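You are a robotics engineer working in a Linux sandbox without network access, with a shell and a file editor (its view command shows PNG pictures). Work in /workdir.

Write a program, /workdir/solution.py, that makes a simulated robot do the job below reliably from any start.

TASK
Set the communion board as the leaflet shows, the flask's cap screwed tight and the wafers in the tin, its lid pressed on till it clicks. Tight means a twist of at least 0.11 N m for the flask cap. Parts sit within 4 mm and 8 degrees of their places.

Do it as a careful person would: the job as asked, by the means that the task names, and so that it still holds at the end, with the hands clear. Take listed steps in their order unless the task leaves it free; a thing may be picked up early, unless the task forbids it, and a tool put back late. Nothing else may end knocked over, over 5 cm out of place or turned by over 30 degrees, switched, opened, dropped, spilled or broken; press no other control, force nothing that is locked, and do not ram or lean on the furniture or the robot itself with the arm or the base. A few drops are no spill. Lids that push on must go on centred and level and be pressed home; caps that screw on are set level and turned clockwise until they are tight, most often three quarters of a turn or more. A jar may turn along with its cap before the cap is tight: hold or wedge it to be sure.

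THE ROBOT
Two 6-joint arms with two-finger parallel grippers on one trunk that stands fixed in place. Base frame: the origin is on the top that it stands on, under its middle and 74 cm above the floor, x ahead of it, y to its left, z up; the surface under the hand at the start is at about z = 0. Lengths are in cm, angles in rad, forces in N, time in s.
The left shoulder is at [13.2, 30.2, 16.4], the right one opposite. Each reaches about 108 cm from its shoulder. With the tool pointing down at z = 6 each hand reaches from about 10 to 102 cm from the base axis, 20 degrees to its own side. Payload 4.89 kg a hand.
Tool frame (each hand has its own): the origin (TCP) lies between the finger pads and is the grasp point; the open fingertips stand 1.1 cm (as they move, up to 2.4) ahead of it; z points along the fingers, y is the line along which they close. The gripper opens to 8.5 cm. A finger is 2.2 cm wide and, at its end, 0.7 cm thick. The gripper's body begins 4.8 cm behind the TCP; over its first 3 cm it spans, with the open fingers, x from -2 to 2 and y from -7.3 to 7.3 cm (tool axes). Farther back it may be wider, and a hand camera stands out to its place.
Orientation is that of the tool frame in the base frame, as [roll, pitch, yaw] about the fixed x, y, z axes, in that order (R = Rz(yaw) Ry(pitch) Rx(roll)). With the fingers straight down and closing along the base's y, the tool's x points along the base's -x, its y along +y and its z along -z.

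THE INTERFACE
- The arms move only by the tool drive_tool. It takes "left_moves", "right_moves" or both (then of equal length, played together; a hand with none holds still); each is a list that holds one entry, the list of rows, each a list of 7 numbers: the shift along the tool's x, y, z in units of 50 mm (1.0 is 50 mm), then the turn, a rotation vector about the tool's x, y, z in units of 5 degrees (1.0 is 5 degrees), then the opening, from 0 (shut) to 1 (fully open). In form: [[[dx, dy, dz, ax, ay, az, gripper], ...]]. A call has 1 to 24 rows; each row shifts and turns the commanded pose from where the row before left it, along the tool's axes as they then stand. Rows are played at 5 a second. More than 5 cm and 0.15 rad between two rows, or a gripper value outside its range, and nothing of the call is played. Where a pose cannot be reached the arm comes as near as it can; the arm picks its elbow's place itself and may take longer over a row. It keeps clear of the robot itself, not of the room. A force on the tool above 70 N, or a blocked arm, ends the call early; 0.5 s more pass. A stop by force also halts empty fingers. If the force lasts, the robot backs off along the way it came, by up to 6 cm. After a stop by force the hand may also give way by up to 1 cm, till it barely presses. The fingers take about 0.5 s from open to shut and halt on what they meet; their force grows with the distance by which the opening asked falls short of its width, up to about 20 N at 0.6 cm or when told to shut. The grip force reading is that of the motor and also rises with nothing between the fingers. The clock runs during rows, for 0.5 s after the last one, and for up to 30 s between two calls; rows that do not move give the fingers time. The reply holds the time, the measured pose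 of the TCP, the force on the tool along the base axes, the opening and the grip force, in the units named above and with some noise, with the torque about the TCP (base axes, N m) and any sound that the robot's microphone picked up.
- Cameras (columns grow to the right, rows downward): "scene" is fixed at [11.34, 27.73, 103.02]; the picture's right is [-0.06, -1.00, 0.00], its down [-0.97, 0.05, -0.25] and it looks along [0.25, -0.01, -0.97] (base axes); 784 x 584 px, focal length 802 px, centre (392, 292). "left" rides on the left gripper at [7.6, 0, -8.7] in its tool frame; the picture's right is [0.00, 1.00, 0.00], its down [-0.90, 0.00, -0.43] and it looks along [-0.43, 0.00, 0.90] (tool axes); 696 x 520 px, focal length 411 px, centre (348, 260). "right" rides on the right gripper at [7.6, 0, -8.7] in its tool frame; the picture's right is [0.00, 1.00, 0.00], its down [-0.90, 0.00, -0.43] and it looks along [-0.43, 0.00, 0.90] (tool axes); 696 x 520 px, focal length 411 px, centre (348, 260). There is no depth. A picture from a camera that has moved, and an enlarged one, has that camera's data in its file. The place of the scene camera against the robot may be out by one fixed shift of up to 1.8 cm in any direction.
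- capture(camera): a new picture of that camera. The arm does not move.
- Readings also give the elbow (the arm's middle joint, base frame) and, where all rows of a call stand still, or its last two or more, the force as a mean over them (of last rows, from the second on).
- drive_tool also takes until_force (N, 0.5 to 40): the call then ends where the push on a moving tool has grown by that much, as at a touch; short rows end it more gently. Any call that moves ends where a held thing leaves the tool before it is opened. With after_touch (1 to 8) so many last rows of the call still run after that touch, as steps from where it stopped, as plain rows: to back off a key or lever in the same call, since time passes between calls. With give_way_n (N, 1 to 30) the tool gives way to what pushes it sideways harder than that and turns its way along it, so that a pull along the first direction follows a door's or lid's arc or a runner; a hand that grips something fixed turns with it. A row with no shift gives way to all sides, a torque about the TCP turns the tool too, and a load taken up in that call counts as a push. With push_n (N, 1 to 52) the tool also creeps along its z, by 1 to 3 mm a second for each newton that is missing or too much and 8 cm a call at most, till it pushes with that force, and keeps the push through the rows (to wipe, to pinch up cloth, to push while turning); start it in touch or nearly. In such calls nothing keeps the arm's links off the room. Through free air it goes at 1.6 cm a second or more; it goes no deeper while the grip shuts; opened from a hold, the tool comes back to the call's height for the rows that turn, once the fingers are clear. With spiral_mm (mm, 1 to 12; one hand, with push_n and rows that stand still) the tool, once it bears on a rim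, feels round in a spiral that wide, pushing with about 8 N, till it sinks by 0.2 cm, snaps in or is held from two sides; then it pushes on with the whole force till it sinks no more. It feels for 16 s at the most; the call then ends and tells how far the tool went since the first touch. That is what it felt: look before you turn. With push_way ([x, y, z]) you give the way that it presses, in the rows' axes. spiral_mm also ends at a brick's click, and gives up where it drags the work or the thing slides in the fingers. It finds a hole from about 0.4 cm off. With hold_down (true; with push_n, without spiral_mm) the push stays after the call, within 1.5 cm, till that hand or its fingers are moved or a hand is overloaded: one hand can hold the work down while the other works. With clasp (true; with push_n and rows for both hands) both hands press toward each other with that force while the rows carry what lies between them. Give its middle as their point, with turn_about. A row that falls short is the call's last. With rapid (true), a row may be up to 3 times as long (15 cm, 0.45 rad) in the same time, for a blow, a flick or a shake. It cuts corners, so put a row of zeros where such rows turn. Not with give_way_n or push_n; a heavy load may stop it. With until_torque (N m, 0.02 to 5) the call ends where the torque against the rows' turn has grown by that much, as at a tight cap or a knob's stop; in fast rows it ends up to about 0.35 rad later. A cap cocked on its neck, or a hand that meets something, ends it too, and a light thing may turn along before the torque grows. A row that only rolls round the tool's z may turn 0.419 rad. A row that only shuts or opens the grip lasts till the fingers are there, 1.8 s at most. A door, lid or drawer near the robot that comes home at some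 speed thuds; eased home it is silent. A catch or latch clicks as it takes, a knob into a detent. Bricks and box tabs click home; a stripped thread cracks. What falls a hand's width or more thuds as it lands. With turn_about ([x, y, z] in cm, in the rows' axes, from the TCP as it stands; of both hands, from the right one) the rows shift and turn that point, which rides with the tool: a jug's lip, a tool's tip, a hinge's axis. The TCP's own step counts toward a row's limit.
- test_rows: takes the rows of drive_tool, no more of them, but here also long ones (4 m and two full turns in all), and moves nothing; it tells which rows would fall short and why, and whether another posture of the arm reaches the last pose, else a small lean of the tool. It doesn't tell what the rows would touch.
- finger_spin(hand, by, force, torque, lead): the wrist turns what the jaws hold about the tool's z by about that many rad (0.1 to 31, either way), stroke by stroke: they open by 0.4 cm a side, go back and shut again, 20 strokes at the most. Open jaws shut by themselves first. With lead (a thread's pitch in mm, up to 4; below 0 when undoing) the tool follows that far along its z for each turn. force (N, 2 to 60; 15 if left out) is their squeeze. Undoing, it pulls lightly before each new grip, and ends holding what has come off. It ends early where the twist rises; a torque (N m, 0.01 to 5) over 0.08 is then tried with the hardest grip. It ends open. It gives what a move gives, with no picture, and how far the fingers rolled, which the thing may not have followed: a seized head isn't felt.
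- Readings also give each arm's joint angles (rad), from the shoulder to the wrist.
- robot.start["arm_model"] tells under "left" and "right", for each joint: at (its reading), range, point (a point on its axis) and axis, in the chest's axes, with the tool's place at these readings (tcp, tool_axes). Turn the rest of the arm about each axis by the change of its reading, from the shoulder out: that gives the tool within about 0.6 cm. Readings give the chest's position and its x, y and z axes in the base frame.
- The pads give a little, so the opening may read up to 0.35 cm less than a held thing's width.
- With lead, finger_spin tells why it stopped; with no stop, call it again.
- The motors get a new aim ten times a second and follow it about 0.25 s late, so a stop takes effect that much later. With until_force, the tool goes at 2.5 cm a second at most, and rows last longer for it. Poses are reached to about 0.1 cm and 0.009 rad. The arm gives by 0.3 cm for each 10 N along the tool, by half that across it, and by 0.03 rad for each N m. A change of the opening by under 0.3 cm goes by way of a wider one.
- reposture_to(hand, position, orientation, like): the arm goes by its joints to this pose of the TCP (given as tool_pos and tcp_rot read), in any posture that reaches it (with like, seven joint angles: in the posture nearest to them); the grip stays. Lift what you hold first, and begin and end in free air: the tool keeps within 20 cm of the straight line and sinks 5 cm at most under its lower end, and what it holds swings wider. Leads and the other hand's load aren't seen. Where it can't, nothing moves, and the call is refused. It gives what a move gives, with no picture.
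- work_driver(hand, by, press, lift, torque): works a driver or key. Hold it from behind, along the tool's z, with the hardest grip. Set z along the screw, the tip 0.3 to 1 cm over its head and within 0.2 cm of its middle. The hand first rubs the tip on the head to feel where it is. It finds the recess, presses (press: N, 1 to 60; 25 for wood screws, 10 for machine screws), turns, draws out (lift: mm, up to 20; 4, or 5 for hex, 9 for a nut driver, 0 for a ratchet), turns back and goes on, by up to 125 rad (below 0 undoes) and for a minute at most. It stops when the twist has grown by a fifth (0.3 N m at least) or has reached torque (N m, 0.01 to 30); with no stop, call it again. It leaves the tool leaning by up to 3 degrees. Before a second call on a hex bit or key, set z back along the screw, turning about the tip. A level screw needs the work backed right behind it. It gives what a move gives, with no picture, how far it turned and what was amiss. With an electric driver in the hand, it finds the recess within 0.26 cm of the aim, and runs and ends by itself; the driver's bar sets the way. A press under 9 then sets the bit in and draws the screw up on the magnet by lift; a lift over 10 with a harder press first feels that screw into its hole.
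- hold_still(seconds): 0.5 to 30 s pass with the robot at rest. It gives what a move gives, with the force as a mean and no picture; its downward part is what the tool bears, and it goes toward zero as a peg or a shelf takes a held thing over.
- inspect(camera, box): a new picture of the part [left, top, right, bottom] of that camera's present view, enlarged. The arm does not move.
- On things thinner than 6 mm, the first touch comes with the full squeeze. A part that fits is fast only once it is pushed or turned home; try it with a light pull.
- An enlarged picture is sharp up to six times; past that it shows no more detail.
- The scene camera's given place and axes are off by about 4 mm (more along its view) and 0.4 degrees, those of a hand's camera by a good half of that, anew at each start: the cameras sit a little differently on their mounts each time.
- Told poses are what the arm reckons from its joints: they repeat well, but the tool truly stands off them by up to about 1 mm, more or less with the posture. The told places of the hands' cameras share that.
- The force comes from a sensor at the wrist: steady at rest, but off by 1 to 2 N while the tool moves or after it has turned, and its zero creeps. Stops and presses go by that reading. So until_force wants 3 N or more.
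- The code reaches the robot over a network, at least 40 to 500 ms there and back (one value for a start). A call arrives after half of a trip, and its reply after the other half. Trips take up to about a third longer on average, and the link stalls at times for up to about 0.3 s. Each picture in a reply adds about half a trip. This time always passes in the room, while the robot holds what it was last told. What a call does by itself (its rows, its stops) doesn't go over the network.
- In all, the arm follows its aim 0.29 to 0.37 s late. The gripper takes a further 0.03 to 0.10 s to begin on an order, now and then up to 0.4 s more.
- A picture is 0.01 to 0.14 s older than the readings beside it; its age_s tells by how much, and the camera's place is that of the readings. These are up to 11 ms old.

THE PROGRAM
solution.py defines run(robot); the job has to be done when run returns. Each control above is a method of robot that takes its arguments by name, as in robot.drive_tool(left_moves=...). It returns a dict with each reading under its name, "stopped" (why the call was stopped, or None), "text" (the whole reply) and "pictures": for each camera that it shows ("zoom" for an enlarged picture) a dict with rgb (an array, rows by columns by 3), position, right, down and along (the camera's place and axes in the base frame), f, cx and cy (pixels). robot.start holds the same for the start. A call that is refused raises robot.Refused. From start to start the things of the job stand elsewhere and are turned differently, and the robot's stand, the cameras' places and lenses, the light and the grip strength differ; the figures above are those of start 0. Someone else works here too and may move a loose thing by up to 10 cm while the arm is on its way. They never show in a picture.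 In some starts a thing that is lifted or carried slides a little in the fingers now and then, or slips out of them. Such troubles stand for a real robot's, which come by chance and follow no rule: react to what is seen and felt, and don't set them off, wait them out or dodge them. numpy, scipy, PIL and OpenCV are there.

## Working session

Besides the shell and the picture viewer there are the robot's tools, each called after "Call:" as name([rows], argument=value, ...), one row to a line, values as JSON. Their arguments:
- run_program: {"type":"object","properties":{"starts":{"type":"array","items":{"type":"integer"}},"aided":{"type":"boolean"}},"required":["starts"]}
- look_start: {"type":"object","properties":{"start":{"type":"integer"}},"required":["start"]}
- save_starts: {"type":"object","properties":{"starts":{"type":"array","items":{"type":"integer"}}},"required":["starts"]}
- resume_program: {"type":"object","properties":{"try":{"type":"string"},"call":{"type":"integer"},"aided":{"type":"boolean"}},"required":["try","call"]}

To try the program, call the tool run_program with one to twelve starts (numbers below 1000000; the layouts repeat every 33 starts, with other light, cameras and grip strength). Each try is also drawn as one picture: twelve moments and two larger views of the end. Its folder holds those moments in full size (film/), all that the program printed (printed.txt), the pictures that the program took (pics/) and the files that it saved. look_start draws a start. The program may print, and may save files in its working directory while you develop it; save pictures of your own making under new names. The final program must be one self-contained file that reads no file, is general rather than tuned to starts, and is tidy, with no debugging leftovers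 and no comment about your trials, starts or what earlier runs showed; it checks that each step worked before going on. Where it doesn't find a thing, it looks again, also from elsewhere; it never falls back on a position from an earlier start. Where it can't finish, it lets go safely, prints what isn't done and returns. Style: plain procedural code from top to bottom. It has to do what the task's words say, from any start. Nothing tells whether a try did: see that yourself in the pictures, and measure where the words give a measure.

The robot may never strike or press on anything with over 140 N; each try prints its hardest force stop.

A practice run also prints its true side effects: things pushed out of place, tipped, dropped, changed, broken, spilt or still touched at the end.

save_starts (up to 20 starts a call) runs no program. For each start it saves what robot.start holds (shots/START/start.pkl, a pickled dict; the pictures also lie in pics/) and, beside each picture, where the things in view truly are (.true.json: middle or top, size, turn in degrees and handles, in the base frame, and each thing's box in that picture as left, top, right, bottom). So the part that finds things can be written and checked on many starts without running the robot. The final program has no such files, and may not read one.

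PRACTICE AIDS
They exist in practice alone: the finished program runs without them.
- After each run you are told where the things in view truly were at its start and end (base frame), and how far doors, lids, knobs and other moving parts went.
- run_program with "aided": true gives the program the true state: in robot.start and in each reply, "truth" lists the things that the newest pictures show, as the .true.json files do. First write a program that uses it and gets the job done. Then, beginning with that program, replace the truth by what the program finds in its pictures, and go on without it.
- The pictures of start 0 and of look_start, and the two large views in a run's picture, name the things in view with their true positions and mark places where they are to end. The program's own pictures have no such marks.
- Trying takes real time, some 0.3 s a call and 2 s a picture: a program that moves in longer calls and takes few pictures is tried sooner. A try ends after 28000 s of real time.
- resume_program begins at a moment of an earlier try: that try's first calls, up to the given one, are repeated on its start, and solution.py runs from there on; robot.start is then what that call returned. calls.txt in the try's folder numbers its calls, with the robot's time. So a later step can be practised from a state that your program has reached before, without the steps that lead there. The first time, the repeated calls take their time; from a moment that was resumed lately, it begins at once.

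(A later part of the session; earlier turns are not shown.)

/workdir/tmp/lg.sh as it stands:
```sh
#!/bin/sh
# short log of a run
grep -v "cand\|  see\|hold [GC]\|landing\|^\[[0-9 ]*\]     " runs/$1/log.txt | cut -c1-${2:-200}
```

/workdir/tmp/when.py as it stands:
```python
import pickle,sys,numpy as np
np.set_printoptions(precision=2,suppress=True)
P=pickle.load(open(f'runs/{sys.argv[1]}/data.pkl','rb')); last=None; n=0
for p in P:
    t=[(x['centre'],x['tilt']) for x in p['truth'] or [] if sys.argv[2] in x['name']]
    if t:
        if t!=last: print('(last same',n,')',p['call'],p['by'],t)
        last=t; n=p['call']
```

Call:
run_program(starts=[99,100,101,108,109,112,123,130,122,107], aided=true)

```text
start 99: the program ran to its end; ended at 611 s after 401 calls; force stops 0; side effects: none; picture: runs/033_start99/film.png
truly, at the start (base frame, cm): communion board middle [30.6, 14.3, 1.2], turned -90.0 degrees; communion cup middle [40.6, 32.3, 1.9], turned 28.0 degrees; communion cup middle [43.1, 15.0, 1.9], turned 11.0 degrees; communion cup middle [43.1, 25.2, 1.9], turned 177.0 degrees; communion cup middle [48.5, 9.3, 1.9], turned -108.0 degrees; juice flask middle [18.3, 16.6, 3.9], turned 123.0 degrees; wafer pack middle [48.6, 23.7, 1.7], turned 170.0 degrees; footed plate middle [39.6, 53.4, 1.7], turned 134.0 degrees; brass cross middle [42.5, 45.8, 5.3], turned 171.0 degrees; flask cap middle [40.4, 39.2, 0.8], turned -156.0 degrees; tin lid middle [30.7, 36.4, 0.9], turned 15.0 degrees; ink cartridge middle [41.5, -7.2, 5.0], turned -90.0 degrees; ink cartridge middle [41.5, -12.8, 5.0], turned -90.0 degrees; cartridge block middle [41.5, -10.0, 1.4], turned -90.0 degrees; communion leaflet middle [61.9, 25.5, 13.3], turned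 -90.0 degrees; marker leaflet middle [61.9, -18.0, 13.3], turned -90.0 degrees
truly, at the end (base frame, cm): communion board middle [30.6, 14.3, 1.2], turned -90.0 degrees; communion cup middle [26.4, 22.7, 2.7], turned 41.0 degrees; communion cup middle [26.5, 17.1, 2.7], turned -2.0 degrees; communion cup middle [26.4, 11.4, 2.7], turned 148.0 degrees; communion cup middle [26.4, 5.9, 2.7], turned 162.0 degrees; juice flask middle [33.6, 23.6, 4.7], turned 37.0 degrees; bread tin middle [33.7, 5.6, 2.3], turned -127.0 degrees; footed plate middle [33.6, 12.7, 2.5], turned 104.0 degrees; brass cross middle [33.6, 18.5, 6.1], turned -89.0 degrees; flask cap middle [33.6, 23.6, 8.2], turned 15.0 degrees; tin lid middle [33.7, 5.6, 4.1], turned 1.0 degrees
The board is set.

start 100: the program ran to its end; ended at 721 s after 474 calls; force stops 0; side effects: none; picture: runs/033_start100/film.png
truly, at the start (base frame, cm): communion board middle [30.0, 14.5, 1.2], turned -90.0 degrees; communion cup middle [42.6, 32.3, 1.9], turned -173.0 degrees; communion cup middle [43.0, 25.3, 1.9], turned 116.0 degrees; communion cup middle [40.6, 17.2, 1.9], turned -65.0 degrees; communion cup middle [42.7, 2.5, 1.9], turned -85.0 degrees; juice flask middle [43.2, 47.3, 3.9], turned 151.0 degrees; bread tin middle [13.5, 17.8, 1.5], turned -137.0 degrees; wafer pack middle [47.5, 53.9, 1.7], turned 5.0 degrees; footed plate middle [30.3, 41.4, 1.7], turned -26.0 degrees; brass cross middle [25.3, 33.4, 5.3], turned -158.0 degrees; flask cap middle [34.5, 52.7, 0.8], turned -116.0 degrees; tin lid middle [19.5, 47.1, 0.9], turned 89.0 degrees; ink cartridge middle [41.5, -7.2, 5.0], turned -90.0 degrees; notched side middle [24.1, 88.0, 7.6], turned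 -90.0 degrees; ink cartridge middle [41.5, -12.8, 5.0], turned -90.0 degrees; notched side middle [24.1, 94.0, 7.6], turned -90.0 degrees
truly, at the end (base frame, cm): communion board middle [30.0, 14.5, 1.2], turned -90.0 degrees; communion cup middle [25.8, 22.9, 2.7], turned -129.0 degrees; communion cup middle [25.8, 17.2, 2.7], turned 117.0 degrees; communion cup middle [25.8, 11.8, 2.7], turned -34.0 degrees; communion cup middle [25.8, 6.1, 2.7], turned -131.0 degrees; juice flask middle [33.0, 23.8, 4.7], turned 55.0 degrees; bread tin middle [33.0, 5.8, 2.3], turned 51.0 degrees; footed plate middle [33.0, 13.0, 2.5], turned -41.0 degrees; brass cross middle [33.0, 18.7, 6.1], turned -90.0 degrees; flask cap middle [33.0, 23.8, 8.2], turned -48.0 degrees; tin lid middle [33.0, 5.8, 4.1], turned -152.0 degrees
Setback: the right hand has no clear way to [43. 47. 13.].
Setback: the tin is not where it was.
The board is set.

start 101: the program ran to its end; ended at 2736 s after 1058 calls; force stops 0; side effects: stand leaflet was pushed out of place; picture: runs/033_start101/film.png
truly, at the start (base frame, cm): communion board middle [30.2, 17.0, 1.2], turned -92.0 degrees; communion cup middle [47.3, 28.6, 1.9], turned 111.0 degrees; communion cup middle [43.4, 18.0, 1.9], turned -62.0 degrees; communion cup middle [44.6, 9.7, 1.9], turned -42.0 degrees; communion cup middle [42.7, 2.8, 1.9], turned -160.0 degrees; juice flask middle [32.9, 37.0, 3.9], turned 139.0 degrees; bread tin middle [44.2, 36.5, 1.5], turned 142.0 degrees; wafer pack middle [22.9, 52.1, 1.7], turned -34.0 degrees; footed plate middle [43.2, 45.1, 1.7], turned 104.0 degrees; brass cross middle [18.1, 31.5, 5.3], turned -83.0 degrees; flask cap middle [15.5,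 19.0, 0.8], turned 144.0 degrees; tin lid middle [20.1, 44.3, 0.9], turned 123.0 degrees; ink cartridge middle [41.5, -7.2, 5.0], turned -90.0 degrees; ink cartridge middle [41.5, -12.8, 5.0], turned -90.0 degrees; cartridge block middle [41.5, -10.0, 1.4], turned -90.0 degrees; marker leaflet middle [61.9, -18.0, 13.3], turned -90.0 degrees
truly, at the end (base frame, cm): communion board middle [29.9, 16.9, 1.2], turned -93.0 degrees; communion cup middle [25.6, 14.4, 2.7], turned -14.0 degrees; communion cup middle [26.2, 25.6, 2.7], turned -65.0 degrees; communion cup middle [25.9, 19.9, 2.7], turned 14.0 degrees; communion cup middle [25.2, 8.8, 2.7], turned -148.0 degrees; juice flask middle [33.4, 25.9, 4.7], turned -83.0 degrees; bread tin middle [32.4, 8.0, 2.3], turned 109.0 degrees; wafer pack middle [14.0, 8.0, 1.7], turned 165.0 degrees; footed plate middle [32.8, 15.2, 2.5], turned 104.0 degrees; brass cross middle [33.2, 20.9, 6.1], turned 87.0 degrees; flask cap middle [33.4, 25.9, 8.2], turned -43.0 degrees; tin lid middle [20.1, 44.3, 0.9], turned 123.0 degrees
Setback: not found: wafers.
Setback: not found: wafers.
Setback: not found: wafers.
Setback: not found: wafers.
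Setback: not found: wafers.
Setback: not found: wafers.
Setback: not found: wafers.
Setback: not found: wafers.
Setback: the cup has shifted.
Setback: the cup did not go into place.
Setback: the cup is not where it was.
Setback: the cup is not where it was.
Setback: no hand can get at the cup.
Setback: no hand can get at the cup.
Not done: wafers, lid.

start 108: the program ran to its end; ended at 673 s after 405 calls; force stops 0; side effects: none; picture: runs/033_start108/film.png
truly, at the start (base frame, cm): communion board middle [21.9, 13.9, 1.2], turned 17.0 degrees; communion cup middle [37.2, 38.1, 1.9], turned 72.0 degrees; communion cup middle [45.5, 15.7, 1.9], turned 156.0 degrees; communion cup middle [42.4, 2.2, 1.9], turned 56.0 degrees; communion cup middle [29.9, 28.2, 1.9], turned -179.0 degrees; juice flask middle [44.8, 28.6, 3.9], turned -12.0 degrees; bread tin middle [29.4, 51.0, 1.5], turned -33.0 degrees; wafer pack middle [36.8, 30.5, 1.7], turned -32.0 degrees; footed plate middle [29.6, 38.8, 1.7], turned -159.0 degrees; brass cross middle [42.3, 9.0, 5.3], turned -112.0 degrees; flask cap middle [44.6, 49.7, 0.8], turned 164.0 degrees; tin lid middle [18.0, 30.3, 0.9], turned 152.0 degrees; bible stand leaflet middle [45.4, 81.0, 13.3], turned -90.0 degrees; notched side middle [24.1, 88.0, 7.6], turned -90.0 degrees; notched side middle [24.1, 94.0, 7.6], turned -90.0 degrees; ink cartridge middle [41.5, -7.2, 5.0], turned -90.0 degrees
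truly, at the end (base frame, cm): communion board middle [22.0, 13.9, 1.2], turned 17.0 degrees; communion cup middle [15.3, 7.3, 2.7], turned 30.0 degrees; communion cup middle [26.0, 10.7, 2.7], turned 174.0 degrees; communion cup middle [31.3, 12.4, 2.7], turned -49.0 degrees; communion cup middle [20.7, 9.1, 2.7], turned -133.0 degrees; juice flask middle [12.4, 14.0, 4.7], turned 43.0 degrees; bread tin middle [29.6, 19.5, 2.3], turned 44.0 degrees; wafer pack middle [29.5, 19.3, 2.9], turned -59.0 degrees; footed plate middle [22.6, 17.2, 2.5], turned -170.0 degrees; brass cross middle [17.1, 15.6, 6.1], turned 17.0 degrees; flask cap middle [12.4, 14.0, 8.2], turned -46.0 degrees; tin lid middle [29.6, 19.5, 4.1], turned 81.0 degrees
The board is set.

start 109: the program ran to its end; ended at 4129 s after 3131 calls; force stops 0; side effects: none; picture: runs/033_start109/film.png
truly, at the start (base frame, cm): communion board middle [25.4, 11.0, 1.2], turned -90.0 degrees; communion cup middle [42.4, 46.1, 1.9], turned -102.0 degrees; communion cup middle [10.6, 30.3, 1.9], turned 140.0 degrees; communion cup middle [37.9, 7.8, 1.9], turned -173.0 degrees; communion cup middle [42.5, -0.9, 1.9], turned -8.0 degrees; juice flask middle [31.7, 45.8, 3.9], turned -48.0 degrees; bread tin middle [30.6, 37.8, 1.5], turned 37.0 degrees; footed plate middle [38.6, 18.1, 1.7], turned 39.0 degrees; flask cap middle [36.1, 30.0, 0.8], turned 127.0 degrees; tin lid middle [9.8, 15.5, 0.9], turned 128.0 degrees; communion leaflet middle [56.9, 20.5, 13.3], turned -90.0 degrees; ink cartridge middle [36.5, -12.2, 5.0], turned -90.0 degrees; ink cartridge middle [36.5, -17.8, 5.0], turned -90.0 degrees; bible stand leaflet middle [40.4, 76.0, 13.3], turned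 -90.0 degrees; marker leaflet middle [56.9, -23.0, 13.3], turned -90.0 degrees; cartridge block middle [36.5, -15.0, 1.4], turned -90.0 degrees
truly, at the end (base frame, cm): communion board middle [25.7, 11.3, 1.2], turned -91.0 degrees; communion cup middle [21.5, 14.2, 2.7], turned -102.0 degrees; communion cup middle [21.4, 2.9, 2.7], turned -64.0 degrees; communion cup middle [21.6, 19.7, 2.7], turned -85.0 degrees; communion cup middle [21.5, 8.6, 2.7], turned 66.0 degrees; juice flask middle [28.9, 20.5, 4.7], turned -2.0 degrees; footed plate middle [28.6, 9.6, 2.5], turned -36.0 degrees; brass cross middle [28.7, 15.5, 6.1], turned -91.0 degrees; flask cap middle [28.9, 20.5, 8.4], turned -116.0 degrees; tin lid middle [28.5, 2.4, 4.1], turned 37.0 degrees
Setback: the cap does not come tight.
Setback: the cap does not come tight.
Setback: the cap does not come tight.
Setback: the cap is not under the fingers.
Setback: the cap is not under the fingers.
Setback: the cap is not under the fingers.
Setback: the cap is not under the fingers.
Setback: the tin slipped out of the fingers.
Setback: the plate is not where it was.
Not done: cap.

start 112: the program ran to its end; ended at 798 s after 454 calls; force stops 0; side effects: none; picture: runs/033_start112/film.png
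truly, at the start (base frame, cm): communion board middle [20.0, 18.3, 1.2], turned 71.0 degrees; communion cup middle [35.8, 23.1, 1.9], turned -97.0 degrees; communion cup middle [41.0, 11.7, 1.9], turned 94.0 degrees; communion cup middle [44.3, 18.3, 1.9], turned 90.0 degrees; communion cup middle [46.3, 2.6, 1.9], turned -46.0 degrees; juice flask middle [16.0, 37.6, 3.9], turned -115.0 degrees; bread tin middle [35.8, 39.0, 1.5], turned -90.0 degrees; wafer pack middle [34.5, 46.7, 1.7], turned 112.0 degrees; footed plate middle [45.3, 48.2, 1.7], turned 95.0 degrees; brass cross middle [34.6, 13.5, 5.3], turned 112.0 degrees; flask cap middle [42.9, 26.6, 0.8], turned 72.0 degrees; notched side middle [24.1, 88.0, 7.6], turned -90.0 degrees; marker leaflet middle [62.0, -18.0, 13.3], turned -90.0 degrees; notched side middle [24.1, 94.0, 7.6], turned -90.0 degrees; oak plinth middle [21.5, 69.0, 2.2], turned -90.0 degrees; ledge bar middle [7.5, 69.0, 0.7], turned -88.0 degrees
truly, at the end (base frame, cm): communion board middle [20.0, 18.3, 1.2], turned 71.0 degrees; communion cup middle [21.2, 9.0, 2.7], turned -174.0 degrees; communion cup middle [23.0, 14.3, 2.7], turned 59.0 degrees; communion cup middle [24.9, 19.5, 2.7], turned 145.0 degrees; communion cup middle [26.7, 24.8, 2.7], turned -20.0 degrees; juice flask middle [14.1, 10.7, 4.7], turned 145.0 degrees; wafer pack middle [20.0, 27.5, 2.9], turned -164.0 degrees; footed plate middle [17.7, 20.7, 2.5], turned -43.0 degrees; brass cross middle [15.8, 15.4, 6.1], turned 71.0 degrees; flask cap middle [14.1, 10.7, 8.2], turned 78.0 degrees; tin lid middle [20.0, 27.6, 4.2], turned -113.0 degrees
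Setback: the tin slipped out of the fingers.
The board is set.

start 123: the program ran to its end; ended at 652 s after 424 calls; force stops 0; side effects: none; picture: runs/033_start123/film.png
truly, at the start (base frame, cm): communion board middle [32.6, 14.7, 1.2], turned -87.0 degrees; communion cup middle [48.1, -2.2, 1.9], turned -170.0 degrees; communion cup middle [46.0, 16.4, 1.9], turned -55.0 degrees; communion cup middle [45.7, 4.2, 1.9], turned 33.0 degrees; communion cup middle [47.5, 23.9, 1.9], turned 93.0 degrees; juice flask middle [36.0, 33.4, 3.9], turned 67.0 degrees; bread tin middle [18.1, 33.6, 1.5], turned 99.0 degrees; wafer pack middle [14.4, 51.8, 1.7], turned -142.0 degrees; footed plate middle [42.9, 51.6, 1.7], turned -120.0 degrees; brass cross middle [45.5, 29.8, 5.3], turned -125.0 degrees; flask cap middle [18.2, 20.8, 0.8], turned -25.0 degrees; tin lid middle [33.2, 49.2, 0.9], turned 152.0 degrees; ink cartridge middle [41.5, -7.2, 5.0], turned -90.0 degrees; communion leaflet middle [61.9, 25.5, 13.3], turned -90.0 degrees; ink cartridge middle [41.5, -12.8, 5.0], turned -90.0 degrees; cartridge block middle [41.5, -10.0, 1.4], turned -90.0 degrees
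truly, at the end (base frame, cm): communion board middle [32.6, 14.8, 1.2], turned -87.0 degrees; communion cup middle [28.8, 6.2, 2.7], turned -124.0 degrees; communion cup middle [28.0, 22.9, 2.7], turned -24.0 degrees; communion cup middle [28.3, 17.3, 2.7], turned 112.0 degrees; communion cup middle [28.5, 11.8, 2.7], turned -19.0 degrees; juice flask middle [35.2, 24.2, 4.7], turned -133.0 degrees; bread tin middle [36.0, 6.0, 2.3], turned -107.0 degrees; footed plate middle [35.6, 13.2, 2.5], turned 95.0 degrees; brass cross middle [35.3, 19.1, 6.1], turned -87.0 degrees; flask cap middle [35.2, 24.2, 8.2], turned 128.0 degrees; tin lid middle [36.0, 6.0, 4.1], turned 95.0 degrees
Setback: the cup is not where it was.
Setback: the wafers is not where it was.
The board is set.

start 130: the program ran to its end; ended at 830 s after 462 calls; force stops 0; side effects: none; picture: runs/033_start130/film.png
truly, at the start (base frame, cm): communion board middle [18.7, 19.9, 1.2], turned -8.0 degrees; communion cup middle [39.2, 4.5, 1.9], turned -111.0 degrees; communion cup middle [40.7, 14.7, 1.9], turned -68.0 degrees; communion cup middle [28.8, 7.8, 1.9], turned -67.0 degrees; communion cup middle [27.2, -0.4, 1.9], turned -67.0 degrees; juice flask middle [38.6, 21.0, 3.9], turned -90.0 degrees; bread tin middle [25.1, 35.0, 1.5], turned 106.0 degrees; wafer pack middle [38.0, 26.8, 1.7], turned 71.0 degrees; footed plate middle [37.4, 35.8, 1.7], turned 13.0 degrees; brass cross middle [31.1, 45.9, 5.3], turned -138.0 degrees; flask cap middle [45.3, 7.4, 0.8], turned -83.0 degrees; tin lid middle [40.1, 46.0, 0.9], turned 126.0 degrees; ink cartridge middle [41.5, -12.2, 5.0], turned -90.0 degrees; bible stand leaflet middle [45.4, 76.0, 13.3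], turned -90.0 degrees; communion leaflet middle [61.9, 20.5, 13.3], turned -90.0 degrees; ink cartridge middle [41.5, -17.8, 5.0], turned -90.0 degrees
truly, at the end (base frame, cm): communion board middle [18.7, 19.9, 1.2], turned -8.0 degrees; communion cup middle [15.4, 16.2, 2.7], turned -72.0 degrees; communion cup middle [9.8, 17.0, 2.7], turned -1.0 degrees; communion cup middle [20.9, 15.4, 2.7], turned 166.0 degrees; communion cup middle [26.4, 14.6, 2.7], turned -45.0 degrees; juice flask middle [10.0, 24.2, 4.7], turned 42.0 degrees; bread tin middle [27.8, 21.7, 2.3], turned -173.0 degrees; wafer pack middle [27.8, 21.6, 2.9], turned 93.0 degrees; footed plate middle [20.7, 22.6, 2.5], turned 22.0 degrees; brass cross middle [15.0, 23.5, 6.1], turned -8.0 degrees; flask cap middle [10.0, 24.2, 8.2], turned 101.0 degrees; tin lid middle [27.8, 21.8, 4.2], turned 103.0 degrees
The board is set.

start 122: the program ran to its end; ended at 1690 s after 642 calls; force stops 0; side effects: none; picture: runs/033_start122/film.png
truly, at the start (base frame, cm): communion board middle [30.2, 15.0, 1.2], turned -87.0 degrees; communion cup middle [41.6, 24.4, 1.9], turned 172.0 degrees; communion cup middle [42.8, -0.6, 1.9], turned -80.0 degrees; communion cup middle [7.3, 19.8, 1.9], turned -171.0 degrees; communion cup middle [43.5, 5.8, 1.9], turned 108.0 degrees; juice flask middle [22.3, 35.1, 1.8], turned -141.0 degrees; bread tin middle [29.0, 33.6, 1.5], turned -38.0 degrees; wafer pack middle [47.0, 12.5, 1.7], turned -143.0 degrees; footed plate middle [35.3, 51.6, 1.7], turned -23.0 degrees; brass cross middle [41.6, 18.8, 5.3], turned -41.0 degrees; flask cap middle [42.6, 32.6, 0.8], turned 92.0 degrees; tin lid middle [23.0, 47.3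, 0.9], turned -89.0 degrees; ink cartridge middle [41.5, -7.2, 5.0], turned -90.0 degrees; ink cartridge middle [41.5, -12.8, 5.0], turned -90.0 degrees; cartridge block middle [41.5, -10.0, 1.4], turned -90.0 degrees; marker leaflet middle [61.9, -18.0, 13.3], turned -90.0 degrees
truly, at the end (base frame, cm): communion board middle [30.2, 15.0, 1.2], turned -87.0 degrees; communion cup middle [25.5, 23.1, 2.7], turned -155.0 degrees; communion cup middle [25.9, 17.7, 2.7], turned -108.0 degrees; communion cup middle [26.1, 12.1, 2.7], turned -169.0 degrees; communion cup middle [26.5, 6.4, 2.7], turned 84.0 degrees; juice flask middle [32.7, 24.4, 4.7], turned 62.0 degrees; bread tin middle [33.7, 6.5, 2.3], turned -64.0 degrees; footed plate middle [33.2, 13.6, 2.5], turned -21.0 degrees; brass cross middle [32.9, 19.4, 6.1], turned 93.0 degrees; flask cap middle [32.7, 24.4, 8.2], turned -117.0 degrees; tin lid middle [33.7, 6.5, 4.1], turned -147.0 degrees
Setback: not found: plate.
Setback: the flask could not be lined up.
Setback: the wafers is not where it was.
Setback: the cup slipped out of the fingers.
Setback: the fingers did not close on the cup.
The board is set.

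start 107: the program ran to its end; ended at 871 s after 504 calls; force stops 0; side effects: none; picture: runs/033_start107/film.png
truly, at the start (base frame, cm): communion board middle [21.6, 20.0, 1.2], turned 1.0 degrees; communion cup middle [24.2, 52.5, 1.9], turned 71.0 degrees; communion cup middle [47.7, 30.2, 1.9], turned -125.0 degrees; communion cup middle [39.4, 7.5, 1.9], turned -156.0 degrees; communion cup middle [41.1, 13.6, 1.9], turned 41.0 degrees; juice flask middle [36.4, 32.6, 3.9], turned 172.0 degrees; bread tin middle [18.8, 34.3, 1.5], turned -46.0 degrees; wafer pack middle [17.2, 54.1, 1.7], turned 147.0 degrees; footed plate middle [40.6, 56.9, 1.7], turned 113.0 degrees; brass cross middle [43.5, 37.2, 5.3], turned 4.0 degrees; flask cap middle [39.3, 19.1, 0.8], turned -170.0 degrees; tin lid middle [31.5, 43.9, 0.9], turned -40.0 degrees; bible stand leaflet middle [45.4, 86.0, 13.3], turned -90.0 degrees; ink cartridge middle [41.5, -2.2, 5.0], turned -90.0 degrees; notched side middle [24.1, 93.0, 7.6], turned -90.0 degrees; notched side middle [24.1, 99.0, 7.6], turned -90.0 degrees
truly, at the end (base frame, cm): communion board middle [21.6, 20.0, 1.2], turned 1.0 degrees; communion cup middle [18.8, 15.7, 2.7], turned 41.0 degrees; communion cup middle [30.0, 15.9, 2.7], turned -154.0 degrees; communion cup middle [24.4, 15.9, 2.7], turned 72.0 degrees; communion cup middle [13.3, 15.6, 2.7], turned 57.0 degrees; juice flask middle [12.3, 22.9, 4.7], turned 114.0 degrees; bread tin middle [30.3, 23.2, 2.3], turned -150.0 degrees; footed plate middle [23.1, 23.0, 2.5], turned 159.0 degrees; brass cross middle [17.3, 22.9, 6.1], turned -179.0 degrees; flask cap middle [12.3, 22.9, 8.2], turned 96.0 degrees; tin lid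 middle [30.3, 23.2, 4.1], turned 111.0 degrees
The board is set.
```

```bash
cd /workdir && grep "cand wafers 0" runs/033_start101/log.txt | cut -c1-90 | head -8; tmp/lg.sh 033_start101 150 | grep -v "test_rows\|== do_step\|missing \['wafers'\]" | head -50; python3 tmp/when.py 033_start101 "stand leaflet";python3 tmp/when.py 033_start101 "wafer"
```

```text
[34 52]    cand wafers 0.00 0.20/2.9(24,51) 0.19/3.0(44,46) 0.17/3.7(20,44)
[38 74]    cand wafers 0.00 0.21/4.5(20,44) 0.20/3.5(24,51) 0.11/1.7(54,-8)
[41 77]    cand wafers 0.00 0.26/5.1(21,44) 0.23/4.3(24,51) 0.11/1.7(54,-8)
[51 88]    cand wafers 0.00 0.26/6.2(21,44) 0.26/5.2(24,51) 0.11/1.7(54,-8)
[54 95]    cand wafers 0.00 0.26/6.4(24,51) 0.19/7.7(22,44) 0.11/1.7(54,-8)
[62 117]    cand wafers 0.00 0.24/7.1(24,51) 0.18/8.4(22,44) 0.11/1.7(54,-8)
[70 138]    cand wafers 0.00 0.24/7.1(24,51) 0.21/8.9(21,44) 0.11/1.7(54,-8)
[74 155]    cand wafers 0.00 0.24/7.1(24,51) 0.21/8.9(21,44)
[0 0] == survey
[34 52] calib right [0.21 0.23 0.07] [ 0.01 -0.08 -0.16] [30.21 17.03 -0.01  4.68 -0.  ]
[34 52] stock 10.8s 10 views cap[15.48 19.03 -0.   -0.01  0.  ] plate[43.26 45.13  0.   -0.03 -0.  ] tin[44.26 36.5   0.   -0.02 -0.  ] lid[20.09 44.3
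[34 52] == search ['wafers']
[41 77]   route right [34.  42.  28.   2.6 -0.2] None 0.0s
[45 77]   route right [16.   18.   31.    1.57  0.  ] None 0.5s
[58 108]   route left [36. 52. 32.  0.  0.] None 0.2s
[58 108]   route left [54. 50. 32.  0.  0.] None 0.2s
[58 108]   route left [36.  46.  32.  -2.2  0. ] None 0.2s
[62 117]   route left [30.  58.  32.  -1.6  0. ] None 0.2s
[96 225] !! SETBACK not found: wafers
[96 225] plan 0.1s flask[32.94 37.03 -0.    0.06 -0.  ] right cost 0.8 pick [32.94 37.03  4.71  1.89  0.  ] park 0.36 
[119 261] plan 0.9s cap[15.48 19.03 -0.   -0.01  0.  ] right cost 4.9 pick [15.7  18.18  2.92  1.82 -0.52] park 0.36 ASIDE
[146 291] plan 0.1s cap[12.04 12.07  0.    2.75  0.  ] right cost 1.7 pick [12.04 12.07  2.69  8.5   0.  ] park 0.36 
[217 413] twist True
[217 413] plan 0.2s tin[44.26 36.5   0.   -0.02 -0.  ] right cost 2.1 pick [44.26 36.5   3.38  5.74  0.  ] park 0.36 
[253 464]   route right [34.  42.  28.   2.6 -0.2] None 0.0s
[255 464]   route right [16.   18.   31.    1.57  0.  ] None 0.2s
[268 495]   route left [36. 52. 32.  0.  0.] None 0.2s
[268 495]   route left [54. 50. 32.  0.  0.] None 0.2s
[268 495]   route left [36.  46.  32.  -2.2  0. ] None 0.2s
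[272 504]   route left [30.  58.  32.  -1.6  0. ] None 0.2s
[306 609] !! SETBACK not found: wafers
[312 626]   route right [34.  42.  28.   2.6 -0.2] None 0.0s
[314 626]   route right [16.   18.   31.    1.57  0.  ] None 0.2s
[327 660]   route left [36. 52. 32.  0.  0.] None 0.2s
[327 660]   route left [54. 50. 32.  0.  0.] None 0.2s
[327 660]   route left [36.  46.  32.  -2.2  0. ] None 0.2s
[331 668]   route left [30.  58.  32.  -1.6  0. ] None 0.2s
[365 782] !! SETBACK not found: wafers
[371 802]   route right [34.  42.  28.   2.6 -0.2] None 0.0s
[373 802]   route right [16.   18.   31.    1.57  0.  ] None 0.2s
[386 835]   route left [36. 52. 32.  0.  0.] None 0.2s
[386 835]   route left [54. 50. 32.  0.  0.] None 0.2s
[386 835]   route left [36.  46.  32.  -2.2  0. ] None 0.2s
[390 844]   route left [30.  58.  32.  -1.6  0. ] None 0.2s
[424 959] !! SETBACK not found: wafers
[430 979]   route right [34.  42.  28.   2.6 -0.2] None 0.0s
[432 979]   route right [16.   18.   31.    1.57  0.  ] None 0.3s
[445 1015]   route left [36. 52. 32.  0.  0.] None 0.2s
[445 1015]   route left [54. 50. 32.  0.  0.] None 0.2s
[445 1015]   route left [36.  46.  32.  -2.2  0. ] None 0.3s
[449 1023]   route left [30.  58.  32.  -1.6  0. ] None 0.2s
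[483 1140] !! SETBACK not found: wafers
[489 1160]   route right [34.  42.  28.   2.6 -0.2] None 0.0s
[491 1160]   route right [16.   18.   31.    1.57  0.  ] None 0.3s
[504 1196]   route left [36. 52. 32.  0.  0.] None 0.2s
[504 1196]   route left [54. 50. 32.  0.  0.] None 0.2s
[504 1196]   route left [36.  46.  32.  -2.2  0. ] None 0.2s
[508 1204]   route left [30.  58.  32.  -1.6  0. ] None 0.2s
(last same 0 ) 220 pick_up [([45.4, 81.0, 13.3], 0)]
(last same 941 ) 971 look_with [([45.4, 81.1, 13.3], 0)]
(last same 981 ) 987 look_with [([50.8, 78.7, 13.3], 0)]
(last same 0 ) 5 survey [([22.9, 52.1, 1.7], 0)]
(last same 808 ) 816 pick_up [([22.9, 52.3, 1.7], 0)]
(last same 816 ) 823 line_up [([25.4, 8.6, 4.9], 1)]
(last same 823 ) 831 lower [([25.6, 8.6, 5.5], 1)]
(last same 831 ) 836 line_up [([25.6, 8.8, 5.0], 10)]
(last same 836 ) 845 lower [([25.6, 9.0, 5.6], 9)]
(last same 845 ) 850 line_up [([25.8, 9.0, 5.1], 13)]
(last same 850 ) 859 lower [([25.5, 9.0, 5.8], 7)]
(last same 859 ) 864 line_up [([25.8, 8.8, 5.1], 7)]
(last same 864 ) 873 lower [([25.5, 8.9, 5.6], 5)]
(last same 873 ) 878 line_up [([16.0, 16.0, 2.8], 4)]
(last same 878 ) 887 look_with [([16.0, 16.0, 1.7], 0)]
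(last same 945 ) 953 pick_up [([16.1, 16.2, 1.7], 0)]
(last same 953 ) 958 line_up [([13.9, 8.1, 2.8], 0)]
(last same 958 ) 968 look_with [([14.0, 8.0, 1.7], 0)]
```

```bash
cd /workdir && sed -n "/do_step ('cap/,/SETBACK/p" runs/033_start109/log.txt | grep -v "see [bpltw]\|see c[ur]" | head -64 | cut -c1-170; python3 tmp/when.py 033_start109 "flask cap" | head
```

```text
[62 101] == do_step ('cap', (-9.2, 3.0), 7.4, 8.6)
[62 101] plan 0.1s cap[36.04 29.99 -0.    0.   -0.  ] right cost 1.6 pick [36.04 29.99  2.69  0.79  0.  ] park 0.83 
[65 105]   see cap [-0.01  0.01 -0.   -0.  ] 0.82/2.2 
[68 107]     r {'until_force': 6} [36.08, 30.01, 2.77] F [0.1, 0.5, -0.1] Tz 0.02 g 4.29   
[73 114]   hold G cap [ 0.05  0.05 -0.    0.    0.  ] 0.82 gap 2.68
[79 120]   hold C cap [ 0.  0. -0.  0.  0.] 0.82 gap 2.68
[82 123]   landing [28.54 20.12 10.7   1.82  0.  ]
[83 123]     r {'until_force': 4} [28.53, 20.12, 10.73] F [0.1, -0.3, 0.4] Tz 0.02 g 2.68 touch  
[86 129]   see cap [-0.02 -0.05 -0.   -0.  ] 0.85/2.0 
[89 133]     r {'until_force': 6} [28.5, 20.12, 10.56] F [0.0, -0.3, 0.2] Tz 0.03 g 3.56   
[94 140]     r {'push_n': 7} [28.49, 20.16, 10.74] F [-0.9, -0.7, 9.0] Tz -0.01 g 2.68   
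[95 142]     r {'push_n': 7} [28.49, 20.17, 10.74] F [-0.9, -0.9, 6.9] Tz -0.02 g 2.68   
[98 145]     r {'until_force': 6} [28.46, 20.07, 10.35] F [-0.5, -0.2, 0.2] Tz 0.0 g 3.59   
[103 151]     r {'push_n': 7} [28.48, 20.15, 10.62] F [-0.6, -1.3, 6.9] Tz 0.0 g 2.68   
[104 153]     r {'push_n': 7} [28.48, 20.16, 10.62] F [-0.6, -1.3, 7.1] Tz -0.01 g 2.68   
[107 156]     r {'until_force': 6} [28.51, 20.16, 10.35] F [-0.1, 0.2, -0.2] Tz 0.01 g 3.59   
[112 162]     r {'push_n': 7} [28.47, 20.12, 10.63] F [-0.9, -1.2, 8.5] Tz -0.02 g 2.68   
[113 164]     r {'push_n': 7} [28.48, 20.14, 10.64] F [-1.0, -0.9, 6.6] Tz 0.0 g 2.68   
[116 168]     r {'until_force': 6} [28.48, 20.15, 10.35] F [0.4, 0.2, 0.2] Tz 0.01 g 3.59   
[121 174]     r {'push_n': 7} [28.48, 20.16, 10.61] F [-0.8, -1.4, 8.9] Tz 0.0 g 2.68   
[122 175]     r {'push_n': 7} [28.49, 20.17, 10.62] F [-0.9, -1.4, 7.0] Tz -0.01 g 2.68   
[125 179]     r {'until_force': 6} [28.5, 20.15, 10.41] F [0.1, -0.2, 0.2] Tz 0.0 g 3.59   
[130 185]     r {'push_n': 7} [28.46, 20.11, 10.66] F [-1.2, -1.4, 8.8] Tz 0.01 g 2.68   
[131 186]     r {'push_n': 7} [28.47, 20.12, 10.66] F [-0.9, -1.3, 6.9] Tz 0.0 g 2.68   
[134 190]     r {'until_force': 6} [28.49, 20.14, 10.36] F [0.1, -0.2, 0.3] Tz 0.0 g 3.59   
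[139 196]     r {'push_n': 7} [28.52, 20.16, 10.73] F [-0.9, -1.3, 8.8] Tz 0.0 g 2.68   
[140 197]     r {'push_n': 7} [28.51, 20.14, 10.73] F [-0.3, -0.8, 6.2] Tz 0.01 g 2.68   
[143 201]     r {'until_force': 6} [28.48, 20.08, 10.37] F [0.2, -0.2, -0.3] Tz 0.0 g 3.59   
[148 207]     r {'push_n': 7} [28.53, 20.17, 10.75] F [-0.2, -0.4, 8.1] Tz 0.0 g 2.68   
[149 208]     r {'push_n': 7} [28.55, 20.2, 10.75] F [-0.6, -1.2, 6.5] Tz 0.0 g 2.68   
[152 212]     r {'until_force': 6} [28.42, 20.16, 10.35] F [0.1, 0.2, 0.4] Tz 0.02 g 3.59   
[157 218]     r {'push_n': 7} [28.51, 20.21, 10.73] F [-0.4, -1.5, 8.6] Tz 0.02 g 2.68   
[158 220]     r {'push_n': 7} [28.52, 20.22, 10.73] F [-0.5, -1.4, 6.7] Tz 0.02 g 2.68   
[161 224]     r {'until_force': 6} [28.43, 20.14, 10.34] F [-0.1, 0.3, 0.3] Tz 0.0 g 3.59   
[166 230]     r {'push_n': 7} [28.44, 20.16, 10.75] F [-0.8, -1.1, 8.8] Tz 0.0 g 2.68   
[167 231]     r {'push_n': 7} [28.45, 20.17, 10.75] F [-0.6, -1.0, 7.1] Tz 0.0 g 2.68   
[170 235]     r {'until_force': 6} [28.53, 20.16, 10.37] F [0.1, 0.1, -0.2] Tz 0.02 g 3.59   
[175 241]     r {'push_n': 7} [28.57, 20.18, 10.67] F [-0.9, -1.1, 8.9] Tz 0.01 g 2.68   
[176 242]     r {'push_n': 7} [28.55, 20.15, 10.67] F [0.3, 0.3, 6.0] Tz 0.02 g 2.68   
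[179 246]     r {'until_force': 6} [28.47, 20.09, 10.36] F [0.1, 0.1, 0.1] Tz 0.01 g 3.59   
[184 252]     r {'push_n': 7} [28.49, 20.14, 10.67] F [-0.7, -0.8, 7.1] Tz -0.01 g 2.68   
[185 253]     r {'push_n': 7} [28.49, 20.14, 10.67] F [-0.7, -0.7, 7.0] Tz 0.0 g 2.68   
[188 257]     r {'until_force': 6} [28.48, 20.13, 10.37] F [0.4, 0.3, 0.3] Tz 0.01 g 3.59   
[191 261]     r {'push_n': 7} [28.48, 20.17, 10.67] F [-1.4, -0.7, 8.6] Tz 0.0 g 2.68   
[192 262]     r {'push_n': 7} [28.49, 20.18, 10.67] F [-1.1, -1.2, 6.7] Tz -0.01 g 2.68   
[195 266]     r {'until_force': 6} [28.5, 20.15, 10.36] F [0.2, -0.2, 0.0] Tz -0.01 g 3.59   
[200 272]     r {'push_n': 7} [28.49, 20.18, 10.68] F [-1.2, -0.8, 7.2] Tz 0.0 g 2.68   
[201 273]     r {'push_n': 7} [28.49, 20.18, 10.68] F [-1.2, -0.8, 7.1] Tz 0.0 g 2.68   
[204 277]     r {'until_force': 6} [28.49, 20.16, 10.38] F [0.4, -0.3, 0.1] Tz -0.02 g 3.59   
[207 281]     r {'push_n': 7} [28.49, 20.2, 10.66] F [-0.5, -1.3, 7.0] Tz 0.0 g 2.68   
[208 282]     r {'push_n': 7} [28.49, 20.2, 10.66] F [-0.6, -1.5, 6.8] Tz 0.0 g 2.68   
[211 286]     r {'until_force': 6} [28.43, 20.12, 10.36] F [0.4, 0.1, 0.2] Tz 0.02 g 3.59   
[216 292]     r {'push_n': 7} [28.52, 20.16, 10.66] F [-0.5, -0.8, 8.9] Tz 0.01 g 2.68   
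[217 293]     r {'push_n': 7} [28.51, 20.15, 10.66] F [-0.5, -0.5, 6.7] Tz 0.01 g 2.68   
[220 297]     r {'until_force': 6} [28.46, 20.05, 10.38] F [0.1, -0.1, 0.1] Tz 0.01 g 3.59   
[225 303]     r {'push_n': 7} [28.48, 20.13, 10.67] F [-1.3, -1.5, 8.7] Tz -0.03 g 2.68   
[226 304]     r {'push_n': 7} [28.48, 20.14, 10.68] F [-1.1, -1.3, 6.7] Tz -0.02 g 2.68   
[229 308]     r {'until_force': 6} [28.47, 20.12, 10.39] F [0.2, 0.3, 0.3] Tz -0.01 g 3.59   
[234 314]     r {'push_n': 7} [28.53, 20.2, 10.64] F [-0.5, -1.2, 6.9] Tz -0.03 g 2.68   
[235 316]     r {'push_n': 7} [28.53, 20.2, 10.64] F [-0.5, -1.5, 6.7] Tz -0.01 g 2.68   
[238 319]     r {'until_force': 6} [28.45, 20.1, 10.35] F [0.4, 0.5, 0.7] Tz 0.02 g 3.59   
[243 325]     r {'push_n': 7} [28.47, 20.13, 10.63] F [-0.6, -0.4, 7.0] Tz 0.01 g 2.68   
[244 327]     r {'push_n': 7} [28.47, 20.13, 10.63] F [-0.2, -0.5, 6.8] Tz 0.02 g 2.68   
[247 330]     r {'until_force': 6} [28.46, 20.11, 10.35] F [-0.3, -0.2, 0.0] Tz 0.0 g 3.59   
(last same 0 ) 5 survey [([36.1, 30.0, 0.8], 0)]
(last same 65 ) 73 pick_up [([36.0, 30.0, 0.8], 0)]
(last same 73 ) 79 line_up [([28.3, 20.2, 10.3], 0)]
(last same 79 ) 86 make_trip [([28.5, 20.1, 8.8], 0)]
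(last same 86 ) 504 look_with [([28.6, 20.3, 8.7], 0)]
(last same 507 ) 939 look_with [([28.7, 20.3, 8.6], 0)]
(last same 942 ) 1385 look_with [([28.7, 20.4, 8.5], 0)]
(last same 1388 ) 1918 look_with [([28.8, 20.4, 8.5], 0)]
(last same 1921 ) 2244 look_with [([28.8, 20.5, 8.4], 0)]
(last same 2577 ) 2837 look_with [([28.9, 20.5, 8.4], 0)]
```

```bash
cd /workdir && ls && wc -l src/*
```

```text
build.sh
dev
pics
runs
shots
solution.py
src
start0
tmp
  107 src/1_head.py
  235 src/2_arm.py
  113 src/3_shapes.py
  253 src/4_see.py
  318 src/5_plan.py
  251 src/6_stock.py
  456 src/7_job.py
 1733 total
```

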